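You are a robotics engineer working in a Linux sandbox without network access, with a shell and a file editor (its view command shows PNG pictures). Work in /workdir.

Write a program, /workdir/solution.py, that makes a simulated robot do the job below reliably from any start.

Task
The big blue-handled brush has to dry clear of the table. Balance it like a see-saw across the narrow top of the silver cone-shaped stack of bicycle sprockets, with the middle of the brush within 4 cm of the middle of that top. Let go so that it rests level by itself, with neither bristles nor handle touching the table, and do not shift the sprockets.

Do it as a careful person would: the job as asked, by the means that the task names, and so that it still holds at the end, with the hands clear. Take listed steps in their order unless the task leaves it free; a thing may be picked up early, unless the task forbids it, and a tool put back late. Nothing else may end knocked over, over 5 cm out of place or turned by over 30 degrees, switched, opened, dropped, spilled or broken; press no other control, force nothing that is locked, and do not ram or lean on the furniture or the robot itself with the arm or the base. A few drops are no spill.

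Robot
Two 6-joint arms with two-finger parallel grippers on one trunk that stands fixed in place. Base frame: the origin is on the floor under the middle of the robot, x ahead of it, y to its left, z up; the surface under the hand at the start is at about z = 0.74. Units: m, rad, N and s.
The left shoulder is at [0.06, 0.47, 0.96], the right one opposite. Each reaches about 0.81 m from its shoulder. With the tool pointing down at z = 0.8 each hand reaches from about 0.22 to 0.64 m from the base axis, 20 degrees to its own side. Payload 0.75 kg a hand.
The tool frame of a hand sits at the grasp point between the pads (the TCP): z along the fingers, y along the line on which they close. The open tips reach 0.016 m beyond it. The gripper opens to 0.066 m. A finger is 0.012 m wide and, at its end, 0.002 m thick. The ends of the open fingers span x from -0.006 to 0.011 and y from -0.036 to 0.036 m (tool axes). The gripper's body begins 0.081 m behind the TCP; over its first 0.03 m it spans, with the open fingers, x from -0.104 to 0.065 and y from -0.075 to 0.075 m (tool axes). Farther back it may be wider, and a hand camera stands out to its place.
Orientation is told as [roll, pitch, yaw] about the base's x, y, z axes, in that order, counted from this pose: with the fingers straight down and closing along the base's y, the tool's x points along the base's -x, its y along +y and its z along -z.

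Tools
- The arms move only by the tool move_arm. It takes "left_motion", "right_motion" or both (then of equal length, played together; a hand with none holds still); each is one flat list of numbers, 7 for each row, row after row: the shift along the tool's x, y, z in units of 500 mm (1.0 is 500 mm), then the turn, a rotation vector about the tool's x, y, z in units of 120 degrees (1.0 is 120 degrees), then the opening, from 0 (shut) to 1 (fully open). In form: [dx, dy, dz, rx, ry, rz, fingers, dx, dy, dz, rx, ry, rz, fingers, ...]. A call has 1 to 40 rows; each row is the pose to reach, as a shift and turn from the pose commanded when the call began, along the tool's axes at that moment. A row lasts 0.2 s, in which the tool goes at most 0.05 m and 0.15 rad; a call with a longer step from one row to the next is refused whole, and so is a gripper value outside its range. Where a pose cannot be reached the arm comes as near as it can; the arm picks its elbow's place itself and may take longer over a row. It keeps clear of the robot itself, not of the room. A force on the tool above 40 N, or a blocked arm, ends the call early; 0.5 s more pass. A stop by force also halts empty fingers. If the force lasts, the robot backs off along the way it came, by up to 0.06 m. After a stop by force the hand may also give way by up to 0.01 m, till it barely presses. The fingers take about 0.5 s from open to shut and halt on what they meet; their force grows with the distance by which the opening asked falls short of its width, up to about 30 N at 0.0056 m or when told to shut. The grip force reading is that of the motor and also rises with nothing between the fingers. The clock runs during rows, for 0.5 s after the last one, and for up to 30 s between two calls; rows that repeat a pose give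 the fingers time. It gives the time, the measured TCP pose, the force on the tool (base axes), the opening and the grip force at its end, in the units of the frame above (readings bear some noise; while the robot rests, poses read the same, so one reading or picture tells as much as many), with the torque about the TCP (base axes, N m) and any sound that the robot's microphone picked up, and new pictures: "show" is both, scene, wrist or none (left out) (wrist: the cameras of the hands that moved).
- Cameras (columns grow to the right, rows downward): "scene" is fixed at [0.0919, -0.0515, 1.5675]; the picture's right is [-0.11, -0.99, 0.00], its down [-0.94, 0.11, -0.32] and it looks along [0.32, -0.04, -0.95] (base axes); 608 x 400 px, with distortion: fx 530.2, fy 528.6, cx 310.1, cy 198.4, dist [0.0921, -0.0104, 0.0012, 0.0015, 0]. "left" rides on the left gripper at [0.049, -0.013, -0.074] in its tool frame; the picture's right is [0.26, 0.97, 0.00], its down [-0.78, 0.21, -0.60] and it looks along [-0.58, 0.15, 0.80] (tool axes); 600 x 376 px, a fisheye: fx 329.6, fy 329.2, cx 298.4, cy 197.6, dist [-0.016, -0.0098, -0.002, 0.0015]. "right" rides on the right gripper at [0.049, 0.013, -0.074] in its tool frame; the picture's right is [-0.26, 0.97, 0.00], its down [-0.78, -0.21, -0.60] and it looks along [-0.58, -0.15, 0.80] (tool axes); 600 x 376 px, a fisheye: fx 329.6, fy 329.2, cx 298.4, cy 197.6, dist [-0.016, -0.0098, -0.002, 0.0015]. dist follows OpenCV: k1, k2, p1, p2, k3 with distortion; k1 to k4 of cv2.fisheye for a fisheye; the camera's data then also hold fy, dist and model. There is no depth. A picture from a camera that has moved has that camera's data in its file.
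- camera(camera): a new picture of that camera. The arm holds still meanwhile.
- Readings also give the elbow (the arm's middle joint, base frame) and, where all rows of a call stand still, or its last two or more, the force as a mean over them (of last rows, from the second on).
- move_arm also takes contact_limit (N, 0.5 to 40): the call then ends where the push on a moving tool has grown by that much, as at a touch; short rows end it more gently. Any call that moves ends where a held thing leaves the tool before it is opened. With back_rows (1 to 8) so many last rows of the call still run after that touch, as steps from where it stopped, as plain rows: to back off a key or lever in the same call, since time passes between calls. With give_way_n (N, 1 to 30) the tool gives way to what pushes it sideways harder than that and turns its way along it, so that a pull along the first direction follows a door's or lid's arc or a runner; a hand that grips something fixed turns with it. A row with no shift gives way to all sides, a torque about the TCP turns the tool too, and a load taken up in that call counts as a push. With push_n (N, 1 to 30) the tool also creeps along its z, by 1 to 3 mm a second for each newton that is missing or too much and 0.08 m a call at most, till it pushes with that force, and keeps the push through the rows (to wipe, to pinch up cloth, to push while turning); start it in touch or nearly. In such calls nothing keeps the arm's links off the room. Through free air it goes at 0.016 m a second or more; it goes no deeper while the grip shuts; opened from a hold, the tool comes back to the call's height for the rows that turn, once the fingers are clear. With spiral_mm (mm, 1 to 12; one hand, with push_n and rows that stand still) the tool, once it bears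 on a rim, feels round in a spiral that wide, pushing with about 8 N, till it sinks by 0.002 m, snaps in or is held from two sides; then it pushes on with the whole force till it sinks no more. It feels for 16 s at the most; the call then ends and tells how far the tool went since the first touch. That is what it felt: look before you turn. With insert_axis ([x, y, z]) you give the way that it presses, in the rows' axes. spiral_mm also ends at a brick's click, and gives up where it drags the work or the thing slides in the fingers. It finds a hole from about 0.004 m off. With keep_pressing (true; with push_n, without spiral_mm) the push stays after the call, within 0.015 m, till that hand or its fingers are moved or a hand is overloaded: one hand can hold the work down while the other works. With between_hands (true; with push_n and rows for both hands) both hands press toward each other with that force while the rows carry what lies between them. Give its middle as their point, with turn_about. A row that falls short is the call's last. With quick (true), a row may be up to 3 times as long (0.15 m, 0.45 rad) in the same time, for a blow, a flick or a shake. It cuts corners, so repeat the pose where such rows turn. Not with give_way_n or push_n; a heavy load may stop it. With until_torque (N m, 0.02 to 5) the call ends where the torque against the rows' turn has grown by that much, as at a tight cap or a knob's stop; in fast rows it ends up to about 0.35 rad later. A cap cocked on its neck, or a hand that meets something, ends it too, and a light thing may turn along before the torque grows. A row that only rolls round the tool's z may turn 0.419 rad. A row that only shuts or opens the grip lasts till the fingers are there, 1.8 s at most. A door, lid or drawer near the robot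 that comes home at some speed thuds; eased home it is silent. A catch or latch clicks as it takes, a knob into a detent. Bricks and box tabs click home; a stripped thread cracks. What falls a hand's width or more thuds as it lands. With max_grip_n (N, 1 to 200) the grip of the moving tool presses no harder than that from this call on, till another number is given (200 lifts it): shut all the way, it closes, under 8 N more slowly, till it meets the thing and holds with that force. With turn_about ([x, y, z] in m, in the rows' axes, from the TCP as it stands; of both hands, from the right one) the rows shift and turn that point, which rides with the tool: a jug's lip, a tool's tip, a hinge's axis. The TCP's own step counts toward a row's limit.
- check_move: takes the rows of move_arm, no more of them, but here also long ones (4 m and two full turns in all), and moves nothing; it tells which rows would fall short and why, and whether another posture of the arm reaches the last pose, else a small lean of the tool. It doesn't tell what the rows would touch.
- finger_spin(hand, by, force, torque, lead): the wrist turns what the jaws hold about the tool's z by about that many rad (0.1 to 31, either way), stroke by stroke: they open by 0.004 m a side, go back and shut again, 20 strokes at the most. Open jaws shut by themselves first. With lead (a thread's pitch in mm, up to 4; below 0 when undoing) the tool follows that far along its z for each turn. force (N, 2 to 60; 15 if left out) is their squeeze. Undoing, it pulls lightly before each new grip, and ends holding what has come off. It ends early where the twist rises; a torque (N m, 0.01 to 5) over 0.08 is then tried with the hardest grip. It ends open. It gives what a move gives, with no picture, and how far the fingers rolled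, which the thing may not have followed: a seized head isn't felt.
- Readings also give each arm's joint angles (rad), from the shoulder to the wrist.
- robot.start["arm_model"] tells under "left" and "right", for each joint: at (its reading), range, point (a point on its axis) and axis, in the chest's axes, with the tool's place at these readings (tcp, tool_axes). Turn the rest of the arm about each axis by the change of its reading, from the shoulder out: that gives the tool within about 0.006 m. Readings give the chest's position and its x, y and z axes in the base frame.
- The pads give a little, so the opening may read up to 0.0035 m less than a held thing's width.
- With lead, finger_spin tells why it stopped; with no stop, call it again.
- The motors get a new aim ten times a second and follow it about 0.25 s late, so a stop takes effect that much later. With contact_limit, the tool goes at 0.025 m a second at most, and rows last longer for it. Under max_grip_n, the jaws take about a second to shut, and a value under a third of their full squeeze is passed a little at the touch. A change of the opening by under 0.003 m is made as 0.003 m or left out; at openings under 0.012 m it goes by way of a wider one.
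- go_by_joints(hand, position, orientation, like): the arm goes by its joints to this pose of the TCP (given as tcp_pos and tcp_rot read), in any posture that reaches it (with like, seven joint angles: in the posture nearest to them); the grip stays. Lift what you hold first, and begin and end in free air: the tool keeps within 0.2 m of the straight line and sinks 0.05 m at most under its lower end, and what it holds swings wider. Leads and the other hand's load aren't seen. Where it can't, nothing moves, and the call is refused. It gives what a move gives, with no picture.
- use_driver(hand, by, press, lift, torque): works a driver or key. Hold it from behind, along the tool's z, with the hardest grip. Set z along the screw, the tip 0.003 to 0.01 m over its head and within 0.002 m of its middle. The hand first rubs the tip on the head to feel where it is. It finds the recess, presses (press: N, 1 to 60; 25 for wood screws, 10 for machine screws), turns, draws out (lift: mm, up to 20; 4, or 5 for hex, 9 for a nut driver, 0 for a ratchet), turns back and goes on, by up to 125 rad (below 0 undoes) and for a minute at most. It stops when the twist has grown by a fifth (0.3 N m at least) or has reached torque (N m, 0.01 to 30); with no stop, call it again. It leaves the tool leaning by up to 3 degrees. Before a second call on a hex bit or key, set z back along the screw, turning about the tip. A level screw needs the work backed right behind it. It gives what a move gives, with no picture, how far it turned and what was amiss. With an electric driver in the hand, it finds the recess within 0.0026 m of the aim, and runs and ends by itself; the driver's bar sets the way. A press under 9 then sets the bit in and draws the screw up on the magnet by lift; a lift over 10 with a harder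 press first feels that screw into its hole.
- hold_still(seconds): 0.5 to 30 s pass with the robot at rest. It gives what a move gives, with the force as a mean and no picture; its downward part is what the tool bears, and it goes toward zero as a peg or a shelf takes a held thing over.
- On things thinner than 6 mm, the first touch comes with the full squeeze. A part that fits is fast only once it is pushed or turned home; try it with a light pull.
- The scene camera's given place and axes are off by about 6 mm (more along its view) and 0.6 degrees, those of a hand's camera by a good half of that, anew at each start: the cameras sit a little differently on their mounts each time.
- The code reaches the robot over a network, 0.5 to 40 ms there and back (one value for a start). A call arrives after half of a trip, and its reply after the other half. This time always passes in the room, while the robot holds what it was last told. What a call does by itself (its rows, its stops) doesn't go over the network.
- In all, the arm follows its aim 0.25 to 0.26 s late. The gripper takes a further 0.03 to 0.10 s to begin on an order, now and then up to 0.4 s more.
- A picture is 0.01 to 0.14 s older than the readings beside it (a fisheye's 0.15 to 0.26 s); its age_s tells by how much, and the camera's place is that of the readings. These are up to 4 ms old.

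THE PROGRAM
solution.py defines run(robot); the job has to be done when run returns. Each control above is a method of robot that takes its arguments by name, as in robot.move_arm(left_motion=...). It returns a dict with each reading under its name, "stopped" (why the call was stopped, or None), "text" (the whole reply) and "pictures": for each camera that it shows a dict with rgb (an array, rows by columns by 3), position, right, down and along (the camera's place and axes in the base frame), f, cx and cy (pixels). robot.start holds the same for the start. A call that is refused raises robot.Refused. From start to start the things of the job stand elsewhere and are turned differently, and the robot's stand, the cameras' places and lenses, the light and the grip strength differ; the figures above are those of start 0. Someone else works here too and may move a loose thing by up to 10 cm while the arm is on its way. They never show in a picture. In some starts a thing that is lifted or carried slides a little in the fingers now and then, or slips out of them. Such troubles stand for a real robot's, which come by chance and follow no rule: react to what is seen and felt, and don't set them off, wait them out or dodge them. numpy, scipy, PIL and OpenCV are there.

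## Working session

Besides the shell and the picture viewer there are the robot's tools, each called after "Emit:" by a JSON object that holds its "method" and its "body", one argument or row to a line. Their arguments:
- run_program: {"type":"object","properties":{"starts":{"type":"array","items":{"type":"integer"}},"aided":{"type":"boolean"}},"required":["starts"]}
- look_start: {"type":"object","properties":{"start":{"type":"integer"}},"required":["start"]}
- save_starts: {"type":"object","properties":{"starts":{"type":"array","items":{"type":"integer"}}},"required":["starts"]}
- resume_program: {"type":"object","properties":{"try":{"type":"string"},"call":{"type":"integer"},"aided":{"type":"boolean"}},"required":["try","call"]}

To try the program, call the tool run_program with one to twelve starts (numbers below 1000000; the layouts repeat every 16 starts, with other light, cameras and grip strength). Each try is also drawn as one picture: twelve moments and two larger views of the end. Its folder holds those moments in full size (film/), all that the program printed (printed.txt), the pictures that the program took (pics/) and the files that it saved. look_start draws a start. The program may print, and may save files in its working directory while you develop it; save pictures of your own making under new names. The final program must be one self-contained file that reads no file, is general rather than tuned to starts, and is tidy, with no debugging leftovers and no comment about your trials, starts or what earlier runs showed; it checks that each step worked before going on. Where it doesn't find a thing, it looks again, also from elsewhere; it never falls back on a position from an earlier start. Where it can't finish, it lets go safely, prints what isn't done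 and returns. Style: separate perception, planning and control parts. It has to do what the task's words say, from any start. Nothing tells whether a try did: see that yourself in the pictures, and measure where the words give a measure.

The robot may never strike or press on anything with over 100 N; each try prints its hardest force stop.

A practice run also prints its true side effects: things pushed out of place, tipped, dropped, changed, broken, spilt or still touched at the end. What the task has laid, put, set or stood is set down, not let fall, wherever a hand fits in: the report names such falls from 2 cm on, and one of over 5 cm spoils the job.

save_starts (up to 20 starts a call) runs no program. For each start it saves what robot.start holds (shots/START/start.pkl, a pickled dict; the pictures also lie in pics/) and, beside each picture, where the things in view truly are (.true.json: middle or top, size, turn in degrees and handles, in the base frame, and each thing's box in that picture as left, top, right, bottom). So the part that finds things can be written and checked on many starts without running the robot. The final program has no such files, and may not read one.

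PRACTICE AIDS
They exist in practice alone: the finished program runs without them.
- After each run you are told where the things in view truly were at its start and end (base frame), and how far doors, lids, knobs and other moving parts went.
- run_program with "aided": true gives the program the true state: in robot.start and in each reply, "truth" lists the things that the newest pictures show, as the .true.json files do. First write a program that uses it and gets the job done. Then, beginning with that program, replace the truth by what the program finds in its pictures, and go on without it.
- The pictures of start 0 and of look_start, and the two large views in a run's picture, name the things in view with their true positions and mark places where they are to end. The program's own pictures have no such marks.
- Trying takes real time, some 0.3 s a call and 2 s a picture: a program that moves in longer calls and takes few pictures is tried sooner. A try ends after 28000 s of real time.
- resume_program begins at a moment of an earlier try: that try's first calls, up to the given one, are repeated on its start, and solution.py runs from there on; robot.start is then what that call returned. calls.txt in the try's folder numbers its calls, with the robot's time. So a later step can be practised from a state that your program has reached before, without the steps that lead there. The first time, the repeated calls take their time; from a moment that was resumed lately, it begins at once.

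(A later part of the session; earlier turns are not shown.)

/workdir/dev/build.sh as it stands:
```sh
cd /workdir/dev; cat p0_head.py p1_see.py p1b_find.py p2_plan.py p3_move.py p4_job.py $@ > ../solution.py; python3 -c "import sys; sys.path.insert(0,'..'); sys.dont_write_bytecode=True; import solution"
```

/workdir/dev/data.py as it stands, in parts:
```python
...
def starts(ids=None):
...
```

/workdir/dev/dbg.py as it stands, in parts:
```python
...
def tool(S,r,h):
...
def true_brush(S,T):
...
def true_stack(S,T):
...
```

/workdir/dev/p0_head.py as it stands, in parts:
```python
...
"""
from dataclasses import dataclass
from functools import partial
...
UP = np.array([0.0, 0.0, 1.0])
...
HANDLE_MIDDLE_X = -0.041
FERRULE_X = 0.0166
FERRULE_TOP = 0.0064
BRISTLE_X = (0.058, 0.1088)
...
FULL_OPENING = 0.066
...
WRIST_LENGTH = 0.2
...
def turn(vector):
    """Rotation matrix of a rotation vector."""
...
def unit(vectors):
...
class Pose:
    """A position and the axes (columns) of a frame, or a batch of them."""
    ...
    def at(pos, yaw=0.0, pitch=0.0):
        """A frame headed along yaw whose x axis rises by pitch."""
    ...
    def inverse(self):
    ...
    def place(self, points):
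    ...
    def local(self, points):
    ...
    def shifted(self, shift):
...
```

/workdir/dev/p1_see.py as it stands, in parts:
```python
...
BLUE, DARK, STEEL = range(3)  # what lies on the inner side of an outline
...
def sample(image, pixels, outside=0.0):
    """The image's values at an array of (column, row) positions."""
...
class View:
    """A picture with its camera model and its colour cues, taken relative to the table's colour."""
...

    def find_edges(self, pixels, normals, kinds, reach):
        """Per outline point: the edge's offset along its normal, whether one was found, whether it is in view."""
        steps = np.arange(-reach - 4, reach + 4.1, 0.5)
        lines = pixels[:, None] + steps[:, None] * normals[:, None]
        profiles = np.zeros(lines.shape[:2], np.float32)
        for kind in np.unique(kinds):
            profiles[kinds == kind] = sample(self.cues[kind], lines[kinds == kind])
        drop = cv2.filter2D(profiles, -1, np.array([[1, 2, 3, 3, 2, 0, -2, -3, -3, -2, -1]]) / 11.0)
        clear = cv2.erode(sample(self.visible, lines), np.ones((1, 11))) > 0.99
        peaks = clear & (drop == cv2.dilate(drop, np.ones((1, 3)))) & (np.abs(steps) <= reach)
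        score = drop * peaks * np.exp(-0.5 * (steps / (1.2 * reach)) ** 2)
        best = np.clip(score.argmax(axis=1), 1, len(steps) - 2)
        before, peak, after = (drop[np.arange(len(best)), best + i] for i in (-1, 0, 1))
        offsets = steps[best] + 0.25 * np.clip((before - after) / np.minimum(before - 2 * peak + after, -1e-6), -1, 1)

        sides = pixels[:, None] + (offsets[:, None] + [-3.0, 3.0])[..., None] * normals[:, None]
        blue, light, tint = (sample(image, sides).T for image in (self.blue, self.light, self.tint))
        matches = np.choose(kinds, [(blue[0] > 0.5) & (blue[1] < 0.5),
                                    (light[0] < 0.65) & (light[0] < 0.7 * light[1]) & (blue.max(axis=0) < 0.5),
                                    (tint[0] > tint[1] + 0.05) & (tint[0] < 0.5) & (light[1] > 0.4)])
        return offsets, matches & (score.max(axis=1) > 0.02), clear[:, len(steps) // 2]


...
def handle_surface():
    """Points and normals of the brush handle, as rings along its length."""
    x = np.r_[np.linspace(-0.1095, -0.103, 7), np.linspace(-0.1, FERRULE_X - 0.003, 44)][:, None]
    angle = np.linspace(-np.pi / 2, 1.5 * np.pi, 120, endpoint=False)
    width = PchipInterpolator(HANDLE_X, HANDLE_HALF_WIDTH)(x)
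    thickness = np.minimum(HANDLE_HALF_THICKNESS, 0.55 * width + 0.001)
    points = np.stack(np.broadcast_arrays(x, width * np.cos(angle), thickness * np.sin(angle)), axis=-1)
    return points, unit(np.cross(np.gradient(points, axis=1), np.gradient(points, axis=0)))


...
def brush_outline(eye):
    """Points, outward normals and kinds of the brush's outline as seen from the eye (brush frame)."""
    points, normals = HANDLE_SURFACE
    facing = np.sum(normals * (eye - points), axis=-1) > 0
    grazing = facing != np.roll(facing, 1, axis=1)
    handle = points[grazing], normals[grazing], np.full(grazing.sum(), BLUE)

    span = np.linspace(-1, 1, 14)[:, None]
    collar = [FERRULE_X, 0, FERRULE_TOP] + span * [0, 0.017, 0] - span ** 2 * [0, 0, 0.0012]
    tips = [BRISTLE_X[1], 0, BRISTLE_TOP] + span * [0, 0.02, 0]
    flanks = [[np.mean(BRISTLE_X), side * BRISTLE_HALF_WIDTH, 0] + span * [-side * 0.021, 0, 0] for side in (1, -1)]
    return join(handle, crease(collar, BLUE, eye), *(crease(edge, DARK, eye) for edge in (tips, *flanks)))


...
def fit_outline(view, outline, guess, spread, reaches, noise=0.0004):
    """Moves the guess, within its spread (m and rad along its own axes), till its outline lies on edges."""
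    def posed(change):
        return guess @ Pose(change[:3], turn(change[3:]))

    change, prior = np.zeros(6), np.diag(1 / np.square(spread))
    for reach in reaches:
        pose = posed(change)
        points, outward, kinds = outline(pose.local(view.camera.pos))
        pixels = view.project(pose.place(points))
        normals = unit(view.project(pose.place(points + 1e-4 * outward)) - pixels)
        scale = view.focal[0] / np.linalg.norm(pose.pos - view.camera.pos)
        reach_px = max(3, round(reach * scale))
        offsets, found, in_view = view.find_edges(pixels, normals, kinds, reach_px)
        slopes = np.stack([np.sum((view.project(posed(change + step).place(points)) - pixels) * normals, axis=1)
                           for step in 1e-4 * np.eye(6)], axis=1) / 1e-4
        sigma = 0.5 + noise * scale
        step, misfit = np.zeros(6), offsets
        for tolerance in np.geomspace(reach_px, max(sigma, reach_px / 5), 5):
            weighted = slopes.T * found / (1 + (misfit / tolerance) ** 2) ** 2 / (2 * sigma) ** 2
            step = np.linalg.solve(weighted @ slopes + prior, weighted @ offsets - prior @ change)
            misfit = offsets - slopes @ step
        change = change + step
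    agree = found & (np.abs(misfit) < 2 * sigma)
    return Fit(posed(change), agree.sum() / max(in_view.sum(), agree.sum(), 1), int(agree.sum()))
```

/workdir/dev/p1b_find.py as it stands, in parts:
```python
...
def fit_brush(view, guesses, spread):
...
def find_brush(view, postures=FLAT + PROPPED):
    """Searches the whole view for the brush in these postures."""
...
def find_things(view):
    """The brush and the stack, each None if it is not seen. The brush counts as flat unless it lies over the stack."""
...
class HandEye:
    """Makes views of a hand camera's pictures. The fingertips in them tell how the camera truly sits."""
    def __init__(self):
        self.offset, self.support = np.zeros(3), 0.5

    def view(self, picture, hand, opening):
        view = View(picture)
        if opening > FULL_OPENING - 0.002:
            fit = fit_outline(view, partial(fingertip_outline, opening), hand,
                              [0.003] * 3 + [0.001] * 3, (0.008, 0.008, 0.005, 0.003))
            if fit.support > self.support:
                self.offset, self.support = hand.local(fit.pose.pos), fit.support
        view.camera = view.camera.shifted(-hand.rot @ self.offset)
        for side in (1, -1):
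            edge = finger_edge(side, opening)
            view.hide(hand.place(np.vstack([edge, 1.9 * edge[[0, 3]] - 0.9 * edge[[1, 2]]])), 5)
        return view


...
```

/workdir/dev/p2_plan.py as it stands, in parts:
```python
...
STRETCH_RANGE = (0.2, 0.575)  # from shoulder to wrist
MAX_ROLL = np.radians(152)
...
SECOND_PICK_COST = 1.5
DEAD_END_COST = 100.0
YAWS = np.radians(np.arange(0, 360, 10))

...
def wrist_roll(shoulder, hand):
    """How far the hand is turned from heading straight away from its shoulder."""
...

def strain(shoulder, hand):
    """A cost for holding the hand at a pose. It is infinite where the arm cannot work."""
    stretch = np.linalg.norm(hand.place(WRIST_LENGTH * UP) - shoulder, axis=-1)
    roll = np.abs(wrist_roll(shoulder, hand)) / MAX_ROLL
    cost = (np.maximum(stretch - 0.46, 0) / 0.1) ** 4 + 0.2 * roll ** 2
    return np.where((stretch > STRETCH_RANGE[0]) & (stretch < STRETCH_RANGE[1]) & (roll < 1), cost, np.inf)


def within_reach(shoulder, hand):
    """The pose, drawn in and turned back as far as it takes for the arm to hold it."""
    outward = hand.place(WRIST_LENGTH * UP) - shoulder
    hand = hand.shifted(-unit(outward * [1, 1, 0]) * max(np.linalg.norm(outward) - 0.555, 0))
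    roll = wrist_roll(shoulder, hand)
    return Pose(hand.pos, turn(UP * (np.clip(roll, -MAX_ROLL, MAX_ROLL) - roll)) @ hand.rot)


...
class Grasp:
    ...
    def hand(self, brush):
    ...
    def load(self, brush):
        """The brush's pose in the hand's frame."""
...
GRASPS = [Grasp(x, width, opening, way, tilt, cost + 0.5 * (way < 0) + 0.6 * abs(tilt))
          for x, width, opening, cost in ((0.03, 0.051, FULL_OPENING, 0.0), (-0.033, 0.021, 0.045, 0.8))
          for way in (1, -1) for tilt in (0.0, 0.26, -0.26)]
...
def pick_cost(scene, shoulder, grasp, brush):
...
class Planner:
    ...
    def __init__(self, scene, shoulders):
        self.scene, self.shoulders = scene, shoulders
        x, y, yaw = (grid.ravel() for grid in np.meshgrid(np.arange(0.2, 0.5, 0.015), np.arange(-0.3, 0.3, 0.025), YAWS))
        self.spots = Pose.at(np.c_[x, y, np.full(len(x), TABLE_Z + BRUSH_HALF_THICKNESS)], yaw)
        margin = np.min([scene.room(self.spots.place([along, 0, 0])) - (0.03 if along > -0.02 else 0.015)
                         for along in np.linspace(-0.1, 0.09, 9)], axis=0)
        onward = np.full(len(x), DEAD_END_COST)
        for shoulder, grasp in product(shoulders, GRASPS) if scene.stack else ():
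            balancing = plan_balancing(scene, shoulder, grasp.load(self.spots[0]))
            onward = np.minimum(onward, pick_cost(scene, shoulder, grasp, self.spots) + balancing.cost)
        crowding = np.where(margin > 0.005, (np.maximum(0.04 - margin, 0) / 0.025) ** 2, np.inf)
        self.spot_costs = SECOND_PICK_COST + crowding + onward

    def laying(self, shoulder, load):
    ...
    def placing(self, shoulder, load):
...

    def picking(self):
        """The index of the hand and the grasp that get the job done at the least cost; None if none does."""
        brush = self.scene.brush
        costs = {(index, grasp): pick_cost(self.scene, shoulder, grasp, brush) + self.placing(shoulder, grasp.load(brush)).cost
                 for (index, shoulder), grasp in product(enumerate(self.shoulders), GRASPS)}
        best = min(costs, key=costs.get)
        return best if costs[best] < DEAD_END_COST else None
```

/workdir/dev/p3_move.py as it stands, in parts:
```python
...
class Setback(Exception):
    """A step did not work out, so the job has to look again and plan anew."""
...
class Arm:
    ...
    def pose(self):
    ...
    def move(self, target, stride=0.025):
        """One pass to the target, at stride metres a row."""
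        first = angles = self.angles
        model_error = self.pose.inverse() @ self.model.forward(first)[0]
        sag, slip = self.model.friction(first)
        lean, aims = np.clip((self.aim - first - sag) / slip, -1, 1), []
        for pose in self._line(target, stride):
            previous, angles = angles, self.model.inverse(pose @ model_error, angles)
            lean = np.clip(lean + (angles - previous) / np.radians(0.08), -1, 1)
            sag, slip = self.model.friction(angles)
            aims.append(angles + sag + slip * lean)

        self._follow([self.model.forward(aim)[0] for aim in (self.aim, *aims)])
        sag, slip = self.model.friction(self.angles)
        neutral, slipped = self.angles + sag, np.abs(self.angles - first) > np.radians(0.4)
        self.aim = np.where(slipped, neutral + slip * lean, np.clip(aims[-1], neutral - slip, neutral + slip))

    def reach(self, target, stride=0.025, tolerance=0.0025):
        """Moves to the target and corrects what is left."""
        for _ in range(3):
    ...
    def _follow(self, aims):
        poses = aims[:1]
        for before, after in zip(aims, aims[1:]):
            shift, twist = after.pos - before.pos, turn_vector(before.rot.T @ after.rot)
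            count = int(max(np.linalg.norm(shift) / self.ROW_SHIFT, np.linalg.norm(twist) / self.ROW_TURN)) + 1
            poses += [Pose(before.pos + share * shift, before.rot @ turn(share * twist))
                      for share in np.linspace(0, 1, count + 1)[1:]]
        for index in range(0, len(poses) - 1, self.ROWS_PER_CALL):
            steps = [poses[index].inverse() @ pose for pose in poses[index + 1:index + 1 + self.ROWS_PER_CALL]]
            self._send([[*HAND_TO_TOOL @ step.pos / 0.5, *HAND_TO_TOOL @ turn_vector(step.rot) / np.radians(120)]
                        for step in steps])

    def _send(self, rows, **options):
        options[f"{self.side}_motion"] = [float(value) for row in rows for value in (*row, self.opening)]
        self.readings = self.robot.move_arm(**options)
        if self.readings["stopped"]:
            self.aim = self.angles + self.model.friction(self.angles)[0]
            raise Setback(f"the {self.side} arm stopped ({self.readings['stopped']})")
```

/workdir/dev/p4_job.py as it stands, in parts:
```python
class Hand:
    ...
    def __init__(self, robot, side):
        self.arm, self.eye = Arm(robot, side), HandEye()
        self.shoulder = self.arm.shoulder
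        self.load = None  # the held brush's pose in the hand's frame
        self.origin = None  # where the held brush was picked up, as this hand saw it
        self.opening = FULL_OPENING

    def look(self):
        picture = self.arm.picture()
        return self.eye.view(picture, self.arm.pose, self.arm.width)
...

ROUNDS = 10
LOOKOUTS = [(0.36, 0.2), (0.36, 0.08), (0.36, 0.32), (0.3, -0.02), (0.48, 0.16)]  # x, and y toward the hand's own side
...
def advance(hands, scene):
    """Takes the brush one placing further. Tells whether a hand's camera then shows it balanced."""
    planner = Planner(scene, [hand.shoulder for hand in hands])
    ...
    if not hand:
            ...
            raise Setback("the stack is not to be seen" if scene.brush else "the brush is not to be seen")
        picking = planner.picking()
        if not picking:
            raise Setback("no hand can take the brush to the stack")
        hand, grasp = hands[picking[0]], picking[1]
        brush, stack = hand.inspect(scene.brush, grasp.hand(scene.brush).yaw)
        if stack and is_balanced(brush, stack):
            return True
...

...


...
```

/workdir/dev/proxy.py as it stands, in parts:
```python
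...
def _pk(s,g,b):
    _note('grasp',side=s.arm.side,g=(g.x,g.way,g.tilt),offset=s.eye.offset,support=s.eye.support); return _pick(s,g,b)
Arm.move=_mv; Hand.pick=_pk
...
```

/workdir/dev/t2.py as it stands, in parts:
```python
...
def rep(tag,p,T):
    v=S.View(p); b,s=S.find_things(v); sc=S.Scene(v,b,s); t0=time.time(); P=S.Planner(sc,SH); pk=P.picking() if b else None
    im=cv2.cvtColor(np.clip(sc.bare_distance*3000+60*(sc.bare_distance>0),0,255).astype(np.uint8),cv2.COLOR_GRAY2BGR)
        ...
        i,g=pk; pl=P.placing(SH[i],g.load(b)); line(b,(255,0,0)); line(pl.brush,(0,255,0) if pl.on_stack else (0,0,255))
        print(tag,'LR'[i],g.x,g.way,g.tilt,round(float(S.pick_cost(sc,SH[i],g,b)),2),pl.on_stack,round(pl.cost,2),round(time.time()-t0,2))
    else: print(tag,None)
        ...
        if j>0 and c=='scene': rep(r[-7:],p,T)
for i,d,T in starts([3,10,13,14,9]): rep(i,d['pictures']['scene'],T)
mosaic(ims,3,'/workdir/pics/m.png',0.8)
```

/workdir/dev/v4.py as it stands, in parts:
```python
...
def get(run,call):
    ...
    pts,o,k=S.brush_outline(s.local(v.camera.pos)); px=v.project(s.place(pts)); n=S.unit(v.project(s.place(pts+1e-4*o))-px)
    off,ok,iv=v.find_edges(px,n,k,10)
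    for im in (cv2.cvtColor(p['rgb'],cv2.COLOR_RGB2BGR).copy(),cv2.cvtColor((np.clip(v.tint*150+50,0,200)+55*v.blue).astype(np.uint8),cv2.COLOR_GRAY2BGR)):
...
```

```bash
cd /workdir/dev; python3 - <<'E'
def sub(f,a,b,n=1):
    s=open(f).read(); assert s.count(a)>=1,(f,a); open(f,'w').write(s.replace(a,b))
sub('p0_head.py','FERRULE_X = 0.0166\n','FERRULE_X = (0.0166, 0.0532)\n')
sub('p1_see.py','FERRULE_X - 0.003','FERRULE_X[0] - 0.003')
sub('p1_see.py','''    collar = [FERRULE_X, 0, FERRULE_TOP] + span * [0, 0.017, 0] - span ** 2 * [0, 0, 0.0012]
''','''    collar = [FERRULE_X[0], 0, FERRULE_TOP] + span * [0, 0.017, 0] - span ** 2 * [0, 0, 0.0012]
    roots = [FERRULE_X[1], 0, FERRULE_TOP + 0.0006] - span * [0, 0.017, 0]
''')
sub('p1_see.py','for edge in (tips, *flanks)','for edge in (roots, tips, *flanks)')
sub('p1_see.py','''    def find_edges(self, pixels, normals, kinds, reach):
        """Per outline point: the edge's offset along its normal, whether one was found, whether it is in view."""
''','''    def find_edges(self, pixels, normals, kinds, reach, sheen):
        """Per outline point: the edge's offset along its normal, whether one was found, whether it can be seen.

        Edges are sought within reach pixels. The glossy handle may look pale up to sheen pixels from its edge.
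        """
''')
sub('p1_see.py','''        sides = pixels[:, None] + (offsets[:, None] + [-3.0, 3.0])[..., None] * normals[:, None]
        blue, light, tint = (sample(image, sides).T for image in (self.blue, self.light, self.tint))
        matches = np.choose(kinds, [(blue[0] > 0.5) & (blue[1] < 0.5),
                                    (light[0] < 0.65) & (light[0] < 0.7 * light[1]) & (blue.max(axis=0) < 0.5),
                                    (tint[0] > tint[1] + 0.05) & (tint[0] < 0.5) & (light[1] > 0.4)])
        return offsets, matches & (score.max(axis=1) > 0.02), clear[:, len(steps) // 2]
''','''        sides = pixels[:, None] + (offsets[:, None] + [-3.0, 3.0, -3.0 - sheen])[..., None] * normals[:, None]
        blue, light, tint = (sample(image, sides).T for image in (self.blue, self.light, self.tint))
        matches = np.choose(kinds, [(blue[0] + blue[2] > 0.5) & (blue[1] < 0.5),
                                    (light[0] < 0.65) & (light[0] < 0.7 * light[1]) & (blue[0] + blue[1] < 0.5),
                                    (tint[0] > tint[1] + 0.05) & (tint[0] < 0.5) & (light[1] > 0.4)])
        dark_on_dark = (kinds == DARK) & (sample(self.light, pixels + 3 * normals) < 0.4)
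        return offsets, matches & (score.max(axis=1) > 0.02), clear[:, len(steps) // 2] & ~dark_on_dark
''')
sub('p1_see.py','view.find_edges(pixels, normals, kinds, reach_px)','view.find_edges(pixels, normals, kinds, reach_px, 0.002 * scale)')
sub('p1_see.py','agree.sum() / max(in_view.sum(), agree.sum(), 1)','agree.sum() / max((in_view | agree).sum(), 1)')
sub('p1b_find.py','''        self.offset, self.support = np.zeros(3), 0.5
''','''        self.offset, self.count = np.zeros(3), 32
''')
sub('p1b_find.py','''            if fit.support > self.support:
                self.offset, self.support = hand.local(fit.pose.pos), fit.support
''','''            if fit.count > self.count:
                self.offset, self.count = hand.local(fit.pose.pos), fit.count
''')
sub('proxy.py','support=s.eye.support','support=s.eye.count')
sub('v4.py','v.find_edges(px,n,k,10)','v.find_edges(px,n,k,10,6)')
E
cat > t3.py <<'E'
# refit the logged wrist pictures, from the previous good fit
import sys; from data import *; from dbg import *
S=load(); np.set_printoptions(precision=1,suppress=True,linewidth=200)
last=[]; bf=S.best_fit
def best(fits,*n):
    p=bf(fits,*n); f=next((f for f in fits if f.pose is p),None) or max(fits,key=lambda f:f.count,default=None); last[:]=[f]; return p
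S.best_fit=best; R=[]
for run in sorted(g for a in sys.argv[1:] for g in glob.glob('/workdir/runs/'+a)):
    L=pickle.load(open(run+'/log.pkl','rb')); eyes={s:S.HandEye() for s in('left','right')}; c=0; T={}; prev=None
    for j,(n,k,r) in enumerate(L[1:],1):
        if n.startswith('note'): continue
        c+=1
        for t in r.get('truth') or []: T[t['name']]=t
        for cam,p in (r.get('pictures') or {}).items():
            tb=true_brush(S,T)
            if cam=='scene':
                b,s=S.find_things(S.View(p)); tag='scene'
                if tb.pos[2]>0.79: continue
                if not b or not s or np.linalg.norm(b.pos-tb.pos)>0.025 or np.linalg.norm(s.pos-true_stack(S,T).pos)>0.025: print(run[-11:],c,'scene',b and (b.pos-tb.pos)*1000,s and (s.pos-true_stack(S,T).pos)*1000)
                continue
            H=tool(S,r,cam); v=eyes[cam].view(p,H,r[cam+'_gripper_width'])
            if 'check_load' in n:
                tag='load'; b=S.fit_brush(v,[H@S.Pose.at([sh,0,0],0,pi)@load for sh in(0,-.02,.02) for pi in (0,-.25,.25)],[0.01,0.004,0.004,0.02,0.08,0.06])
            elif 'line_up' in n: tag='line'; b=S.fit_brush(v,[prev],[0.008,0.008,0.006,0.03,0.04,0.06])
            else: tag='find'; b=S.find_brush(v)
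            f=last[0]
            if b: prev=b; load=H.inverse()@b
            if f is None: print(run[-11:],c,tag,None); continue
            e=(f.pose.pos-tb.pos)*1000; dp=np.degrees(f.pose.pitch-tb.pitch); R.append((tag,f.support,f.count))
            if not b or f.support<0.8 or abs(e).max()>18 or abs(dp)>7: print(run[-11:],c,tag,bool(b),round(f.support,2),f.count,e,round(dp))
for tag in('find','line','load'):
    a=np.array([r[1:] for r in R if r[0]==tag]); print(tag,len(a),np.percentile(a[:,0]*100,[0,5,50]),np.percentile(a[:,1],[0,5,50]))
E
time python3 t3.py '00[89]_*'; python3 t1.py | awk '{print $1,$3,$4,$5,$6,$7,$8,$9,$10,$11}' | head -50
```

```text
008_start20 9 line False 0.01 1 [-15.9 -44.4   5.7] -3
009_start10 31 line False 0.13 10 [-0.2 76.2  3.2] 0
009_start13 34 line False 0.0 0 [45.4 66.6  5.7] 0
009_start24 9 line False 0.22 33 [-47.9  45.7  22.7] 4
/009_start3 8 line False 0.0 0 [ -6.2 -98.7   5.4] 2
/009_start9 9 line False 0.13 20 [51.6 40.5  6.1] -3
find 46 [92.2 97.7 99.4] [108. 153. 170.]
line 95 [ 0.  19.6 95.7] [ 0.  29.1 91. ]
load 57 [82.8 93.2 97.9] [53.  69.8 91. ]
start11 [3.3 1.9 0.6] [(0.92, 110), (0.65, 24)] 0.13 0.09
_start3 [22.1 3.9 0.8] [(0.93, 111), (0.58, 60)] 0.11 0.09
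start11 [3.3 1.9 0.6] [(0.92, 110), (0.65, 24)] 0.11 0.09
start11 [2.8 2. 0.3] [(1.0, 52), (0.58, 55)] 0.11 0.09
start15 [-9. 3.9 0.7] [(0.95, 114), (0.45, 47)] 0.11 0.09
start15 [-9.7 3.9 0. ] [(0.94, 34), (0.49, 51)] 0.11
start17 [-1.8 -3.2 0.8] [(1.0, 120), (0.52, 55)] 0.12 0.09
start20 [-5.2 3.6 0.7] [(1.0, 120), (0.58, 57)] 0.11 0.09
start21 [ 2.7 -3.3 0.9] [(0.95, 114), (0.52, 54)] 0.12
start22 [5.5 6.9 0.7] [(0.93, 111), (0.44, 47)] 0.11 0.09
start23 [5.1 7.7 0.9] [(1.0, 120), (0.14, 13)] 0.12 0.09
start24 [ 0.4 -4.9 0.9] [(1.0, 120), (0.57, 13)] 0.12
0 [-10. 5.6 0.6] [(1.0, 120), (0.4, 43)] 0.11 0.1
1 [-0.1 -7.3 0.9] [(1.0, 120), (0.61, 59)] 0.11 0.09
2 [-1.3 -5.9 0.9] [(0.98, 111), (0.5, 48)] 0.11 0.09
3 [21.9 3.5 0.8] [(1.0, 120), (0.58, 58)] 0.12 0.1
4 [-6. -0.5 0.5] [(1.0, 120), (0.57, 60)] 0.05 0.1
5 [ 2.3 -9.4 0.1] [(1.0, 120), (0.77, 24)] 0.12
6 [ 4.9 -1.1 0.2] [(0.86, 102), (0.62, 28)] 0.12
7 [-4.5 -4.3 0.9] [(1.0, 120), (0.34, 34)] 0.11 0.09
8 [1.2 3.2 0.8] [(1.0, 120), (0.43, 42)] 0.11 0.09
9 [-4.2 4.5 0.8] [(1.0, 117), (0.59, 64)] 0.11 0.09
10 [ 1.1 10.3 0.6] [(1.0, 120), (0.57, 61)] 0.11
11 [3.5 1.8 0.7] [(0.88, 106), (0.32, 18)] 0.12 0.1
12 [10. 0.7 0.9] [(0.95, 114), (0.86, 12)] 0.12 0.1
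13 [ 3.9 -0.5 0.8] [(0.89, 107), (0.68, 72)] 0.12
14 [ 5.3 -8.7 -1.6] [(0.73, 88), (0.35, 38)] 0.12
15 [-8.9 4. 0.7] [(0.93, 111), (0.48, 50)] 0.12 0.1
real	0m25.832s
user	0m23.941s
sys	0m2.106s
```

```bash
cd /workdir/dev; python3 - <<'E'
def sub(f,a,b,n=1):
    s=open(f).read(); assert s.count(a)>=1,(f,a); open(f,'w').write(s.replace(a,b))
sub('p2_plan.py','''def strain(shoulder, hand):
    """A cost for holding the hand at a pose. It is infinite where the arm cannot work."""
    stretch = np.linalg.norm(hand.place(WRIST_LENGTH * UP) - shoulder, axis=-1)
    roll = np.abs(wrist_roll(shoulder, hand)) / MAX_ROLL
    cost = (np.maximum(stretch - 0.46, 0) / 0.1) ** 4 + 0.2 * roll ** 2
    return np.where((stretch > STRETCH_RANGE[0]) & (stretch < STRETCH_RANGE[1]) & (roll < 1), cost, np.inf)
''','''def body_gap(hand):
    """How much nearer to the robot's trunk the gripper could come. The trunk recedes toward its top."""
    nearest = np.minimum(hand.place(0.1 * UP)[..., 0], hand.place(WRIST_LENGTH * UP)[..., 0])
    return nearest - np.interp(hand.pos[..., 2], [0.76, 0.85], [0.25, 0.212])


def strain(shoulder, hand):
    """A cost for holding the hand at a pose. It is infinite where the arm cannot work."""
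    stretch = np.linalg.norm(hand.place(WRIST_LENGTH * UP) - shoulder, axis=-1)
    roll = np.abs(wrist_roll(shoulder, hand)) / MAX_ROLL
    gap = body_gap(hand)
    cost = (np.maximum(stretch - 0.46, 0) / 0.1) ** 4 + 0.2 * roll ** 2 + (np.maximum(0.03 - gap, 0) / 0.02) ** 2
    return np.where((stretch > STRETCH_RANGE[0]) & (stretch < STRETCH_RANGE[1]) & (roll < 1) & (gap > 0), cost, np.inf)
''')
sub('p2_plan.py','''    """The pose, drawn in and turned back as far as it takes for the arm to hold it."""
    outward = hand.place(WRIST_LENGTH * UP) - shoulder
    hand = hand.shifted(-unit(outward * [1, 1, 0]) * max(np.linalg.norm(outward) - 0.555, 0))
    roll = wrist_roll(shoulder, hand)
    return Pose(hand.pos, turn(UP * (np.clip(roll, -MAX_ROLL, MAX_ROLL) - roll)) @ hand.rot)
''','''    """The pose, shifted and turned back as far as it takes for the arm to hold it."""
    outward = hand.place(WRIST_LENGTH * UP) - shoulder
    hand = hand.shifted(-unit(outward * [1, 1, 0]) * max(np.linalg.norm(outward) - 0.555, 0))
    hand = hand.shifted([max(0.01 - body_gap(hand), 0), 0, 0])
    roll = wrist_roll(shoulder, hand)
    return Pose(hand.pos, turn(UP * (np.clip(roll, -MAX_ROLL, MAX_ROLL) - roll)) @ hand.rot)
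''')
sub('p2_plan.py','''DEAD_END_COST = 100.0
''','''RETRY_COST = 0.7
DEAD_END_COST = 100.0
''')
sub('p2_plan.py','''        self.spot_costs = SECOND_PICK_COST + crowding + onward
''','''        cramping = (np.maximum(0.33 - x, 0) / 0.045) ** 2
        self.spot_costs = SECOND_PICK_COST + crowding + cramping + onward
''')
sub('p2_plan.py','''    def picking(self):
        """The index of the hand and the grasp that get the job done at the least cost; None if none does."""
        brush = self.scene.brush
        costs = {(index, grasp): pick_cost(self.scene, shoulder, grasp, brush) + self.placing(shoulder, grasp.load(brush)).cost
                 for (index, shoulder), grasp in product(enumerate(self.shoulders), GRASPS)}
''','''    def picking(self, attempts):
        """The hand's index and the grasp that get the job done at the least cost, or None. Repeats cost extra."""
        brush, costs = self.scene.brush, {}
        for (index, shoulder), grasp in product(enumerate(self.shoulders), GRASPS):
            costs[index, grasp] = (pick_cost(self.scene, shoulder, grasp, brush) + RETRY_COST * attempts[index][grasp]
                                   + self.placing(shoulder, grasp.load(brush)).cost)
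''')
sub('p0_head.py','from dataclasses','from collections import Counter\nfrom dataclasses')
sub('p4_job.py','''        self.opening = FULL_OPENING

''','''        self.opening = FULL_OPENING
        self.attempts = Counter()  # per grasp

''')
sub('p4_job.py','planner.picking()','planner.picking([hand.attempts for hand in hands])')
sub('p4_job.py','''        hand, grasp = hands[picking[0]], picking[1]
''','''        hand, grasp = hands[picking[0]], picking[1]
        hand.attempts[grasp] += 1
''')
sub('p4_job.py','ROUNDS = 10','ROUNDS = 12')
sub('p3_move.py','''np.clip(aims[-1], neutral - slip, neutral + slip))
''','''np.clip(aims[-1], neutral - slip, neutral + slip))
        if np.linalg.norm(self.pose.pos - target.pos) > 0.03:
            raise Setback(f"the {self.side} arm cannot get to where it was sent")
''')
sub('p3_move.py','''                        for step in steps])
''','''                        for step in steps])
            if "out of reach" in self.readings["text"]:
                return
''')
sub('p3_move.py','''        self.readings = self.robot.move_arm(**options)
''','''        try:
            self.readings = self.robot.move_arm(**options)
        except self.robot.Refused as refusal:
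            raise Setback(f"a move of the {self.side} arm was refused ({refusal})") from refusal
''')
sub('t2.py','P.picking()','P.picking([S.Counter()]*2)')
sub('t2.py',"round(pl.cost,2),","round(pl.cost,2),pl.brush.pos[:2],round(np.degrees(pl.brush.yaw)),")
sub('t2.py',"starts([3,10,13,14,9])","starts([1,3,4,5,6,7,8,10,12,13,14,9])")
E
python3 t2.py; bash build.sh proxy.py
```

```text
start11 R 0.03 1 -0.26 0.27 True 0.28 [0.381 0.017] -150 1.25
start11 R 0.03 -1 0.26 0.7 True 0.49 [0.38  0.019] -130 1.24
start15 R 0.03 1 0.26 0.26 True 0.1 [ 0.371 -0.03 ] 60 1.17
start15 R -0.033 1 0.0 0.83 True 0.07 [ 0.368 -0.028] 30 1.15
start17 R 0.03 1 -0.26 0.19 True 1.34 [0.383 0.075] -150 1.16
start20 R 0.03 1 0.0 0.05 False 2.16 [0.32 0.  ] -80 1.15
start21 R 0.03 1 0.0 0.0 False 2.14 [0.32 0.  ] -70 1.16
start22 L 0.03 1 0.0 1.75 True 0.02 [0.408 0.202] -50 1.15
start23 R 0.03 1 0.0 0.06 False 2.07 [0.32 0.  ] -60 1.19
start24 R 0.03 -1 0.26 0.72 True 1.32 [0.317 0.119] -110 1.2
1 R 0.03 1 -0.26 0.19 True 1.32 [0.38  0.074] -90 1.17
3 R 0.03 1 0.0 0.03 False 2.26 [0.32 0.  ] -70 1.17
4 None
5 R 0.03 1 0.0 0.0 False 2.08 [0.32 0.  ] -70 1.18
6 L 0.03 1 -0.26 4.56 True 0.17 [0.407 0.184] 50 1.18
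7 R 0.03 1 0.0 0.06 False 2.11 [ 0.32 -0.05] 90 1.17
8 R 0.03 -1 0.26 0.72 True 1.63 [0.319 0.126] -120 1.17
10 R 0.03 -1 0.0 0.87 False 1.93 [0.32 0.  ] -70 1.18
12 R 0.03 1 -0.26 0.18 True 0.44 [0.33  0.071] -90 1.16
13 R 0.03 -1 0.0 0.5 False 2.12 [ 0.32  -0.025] -50 1.17
14 R 0.03 1 0.0 0.11 False 2.13 [0.32 0.  ] -70 1.18
9 R -0.033 1 0.26 0.98 True 0.13 [0.412 0.022] 50 1.2
```

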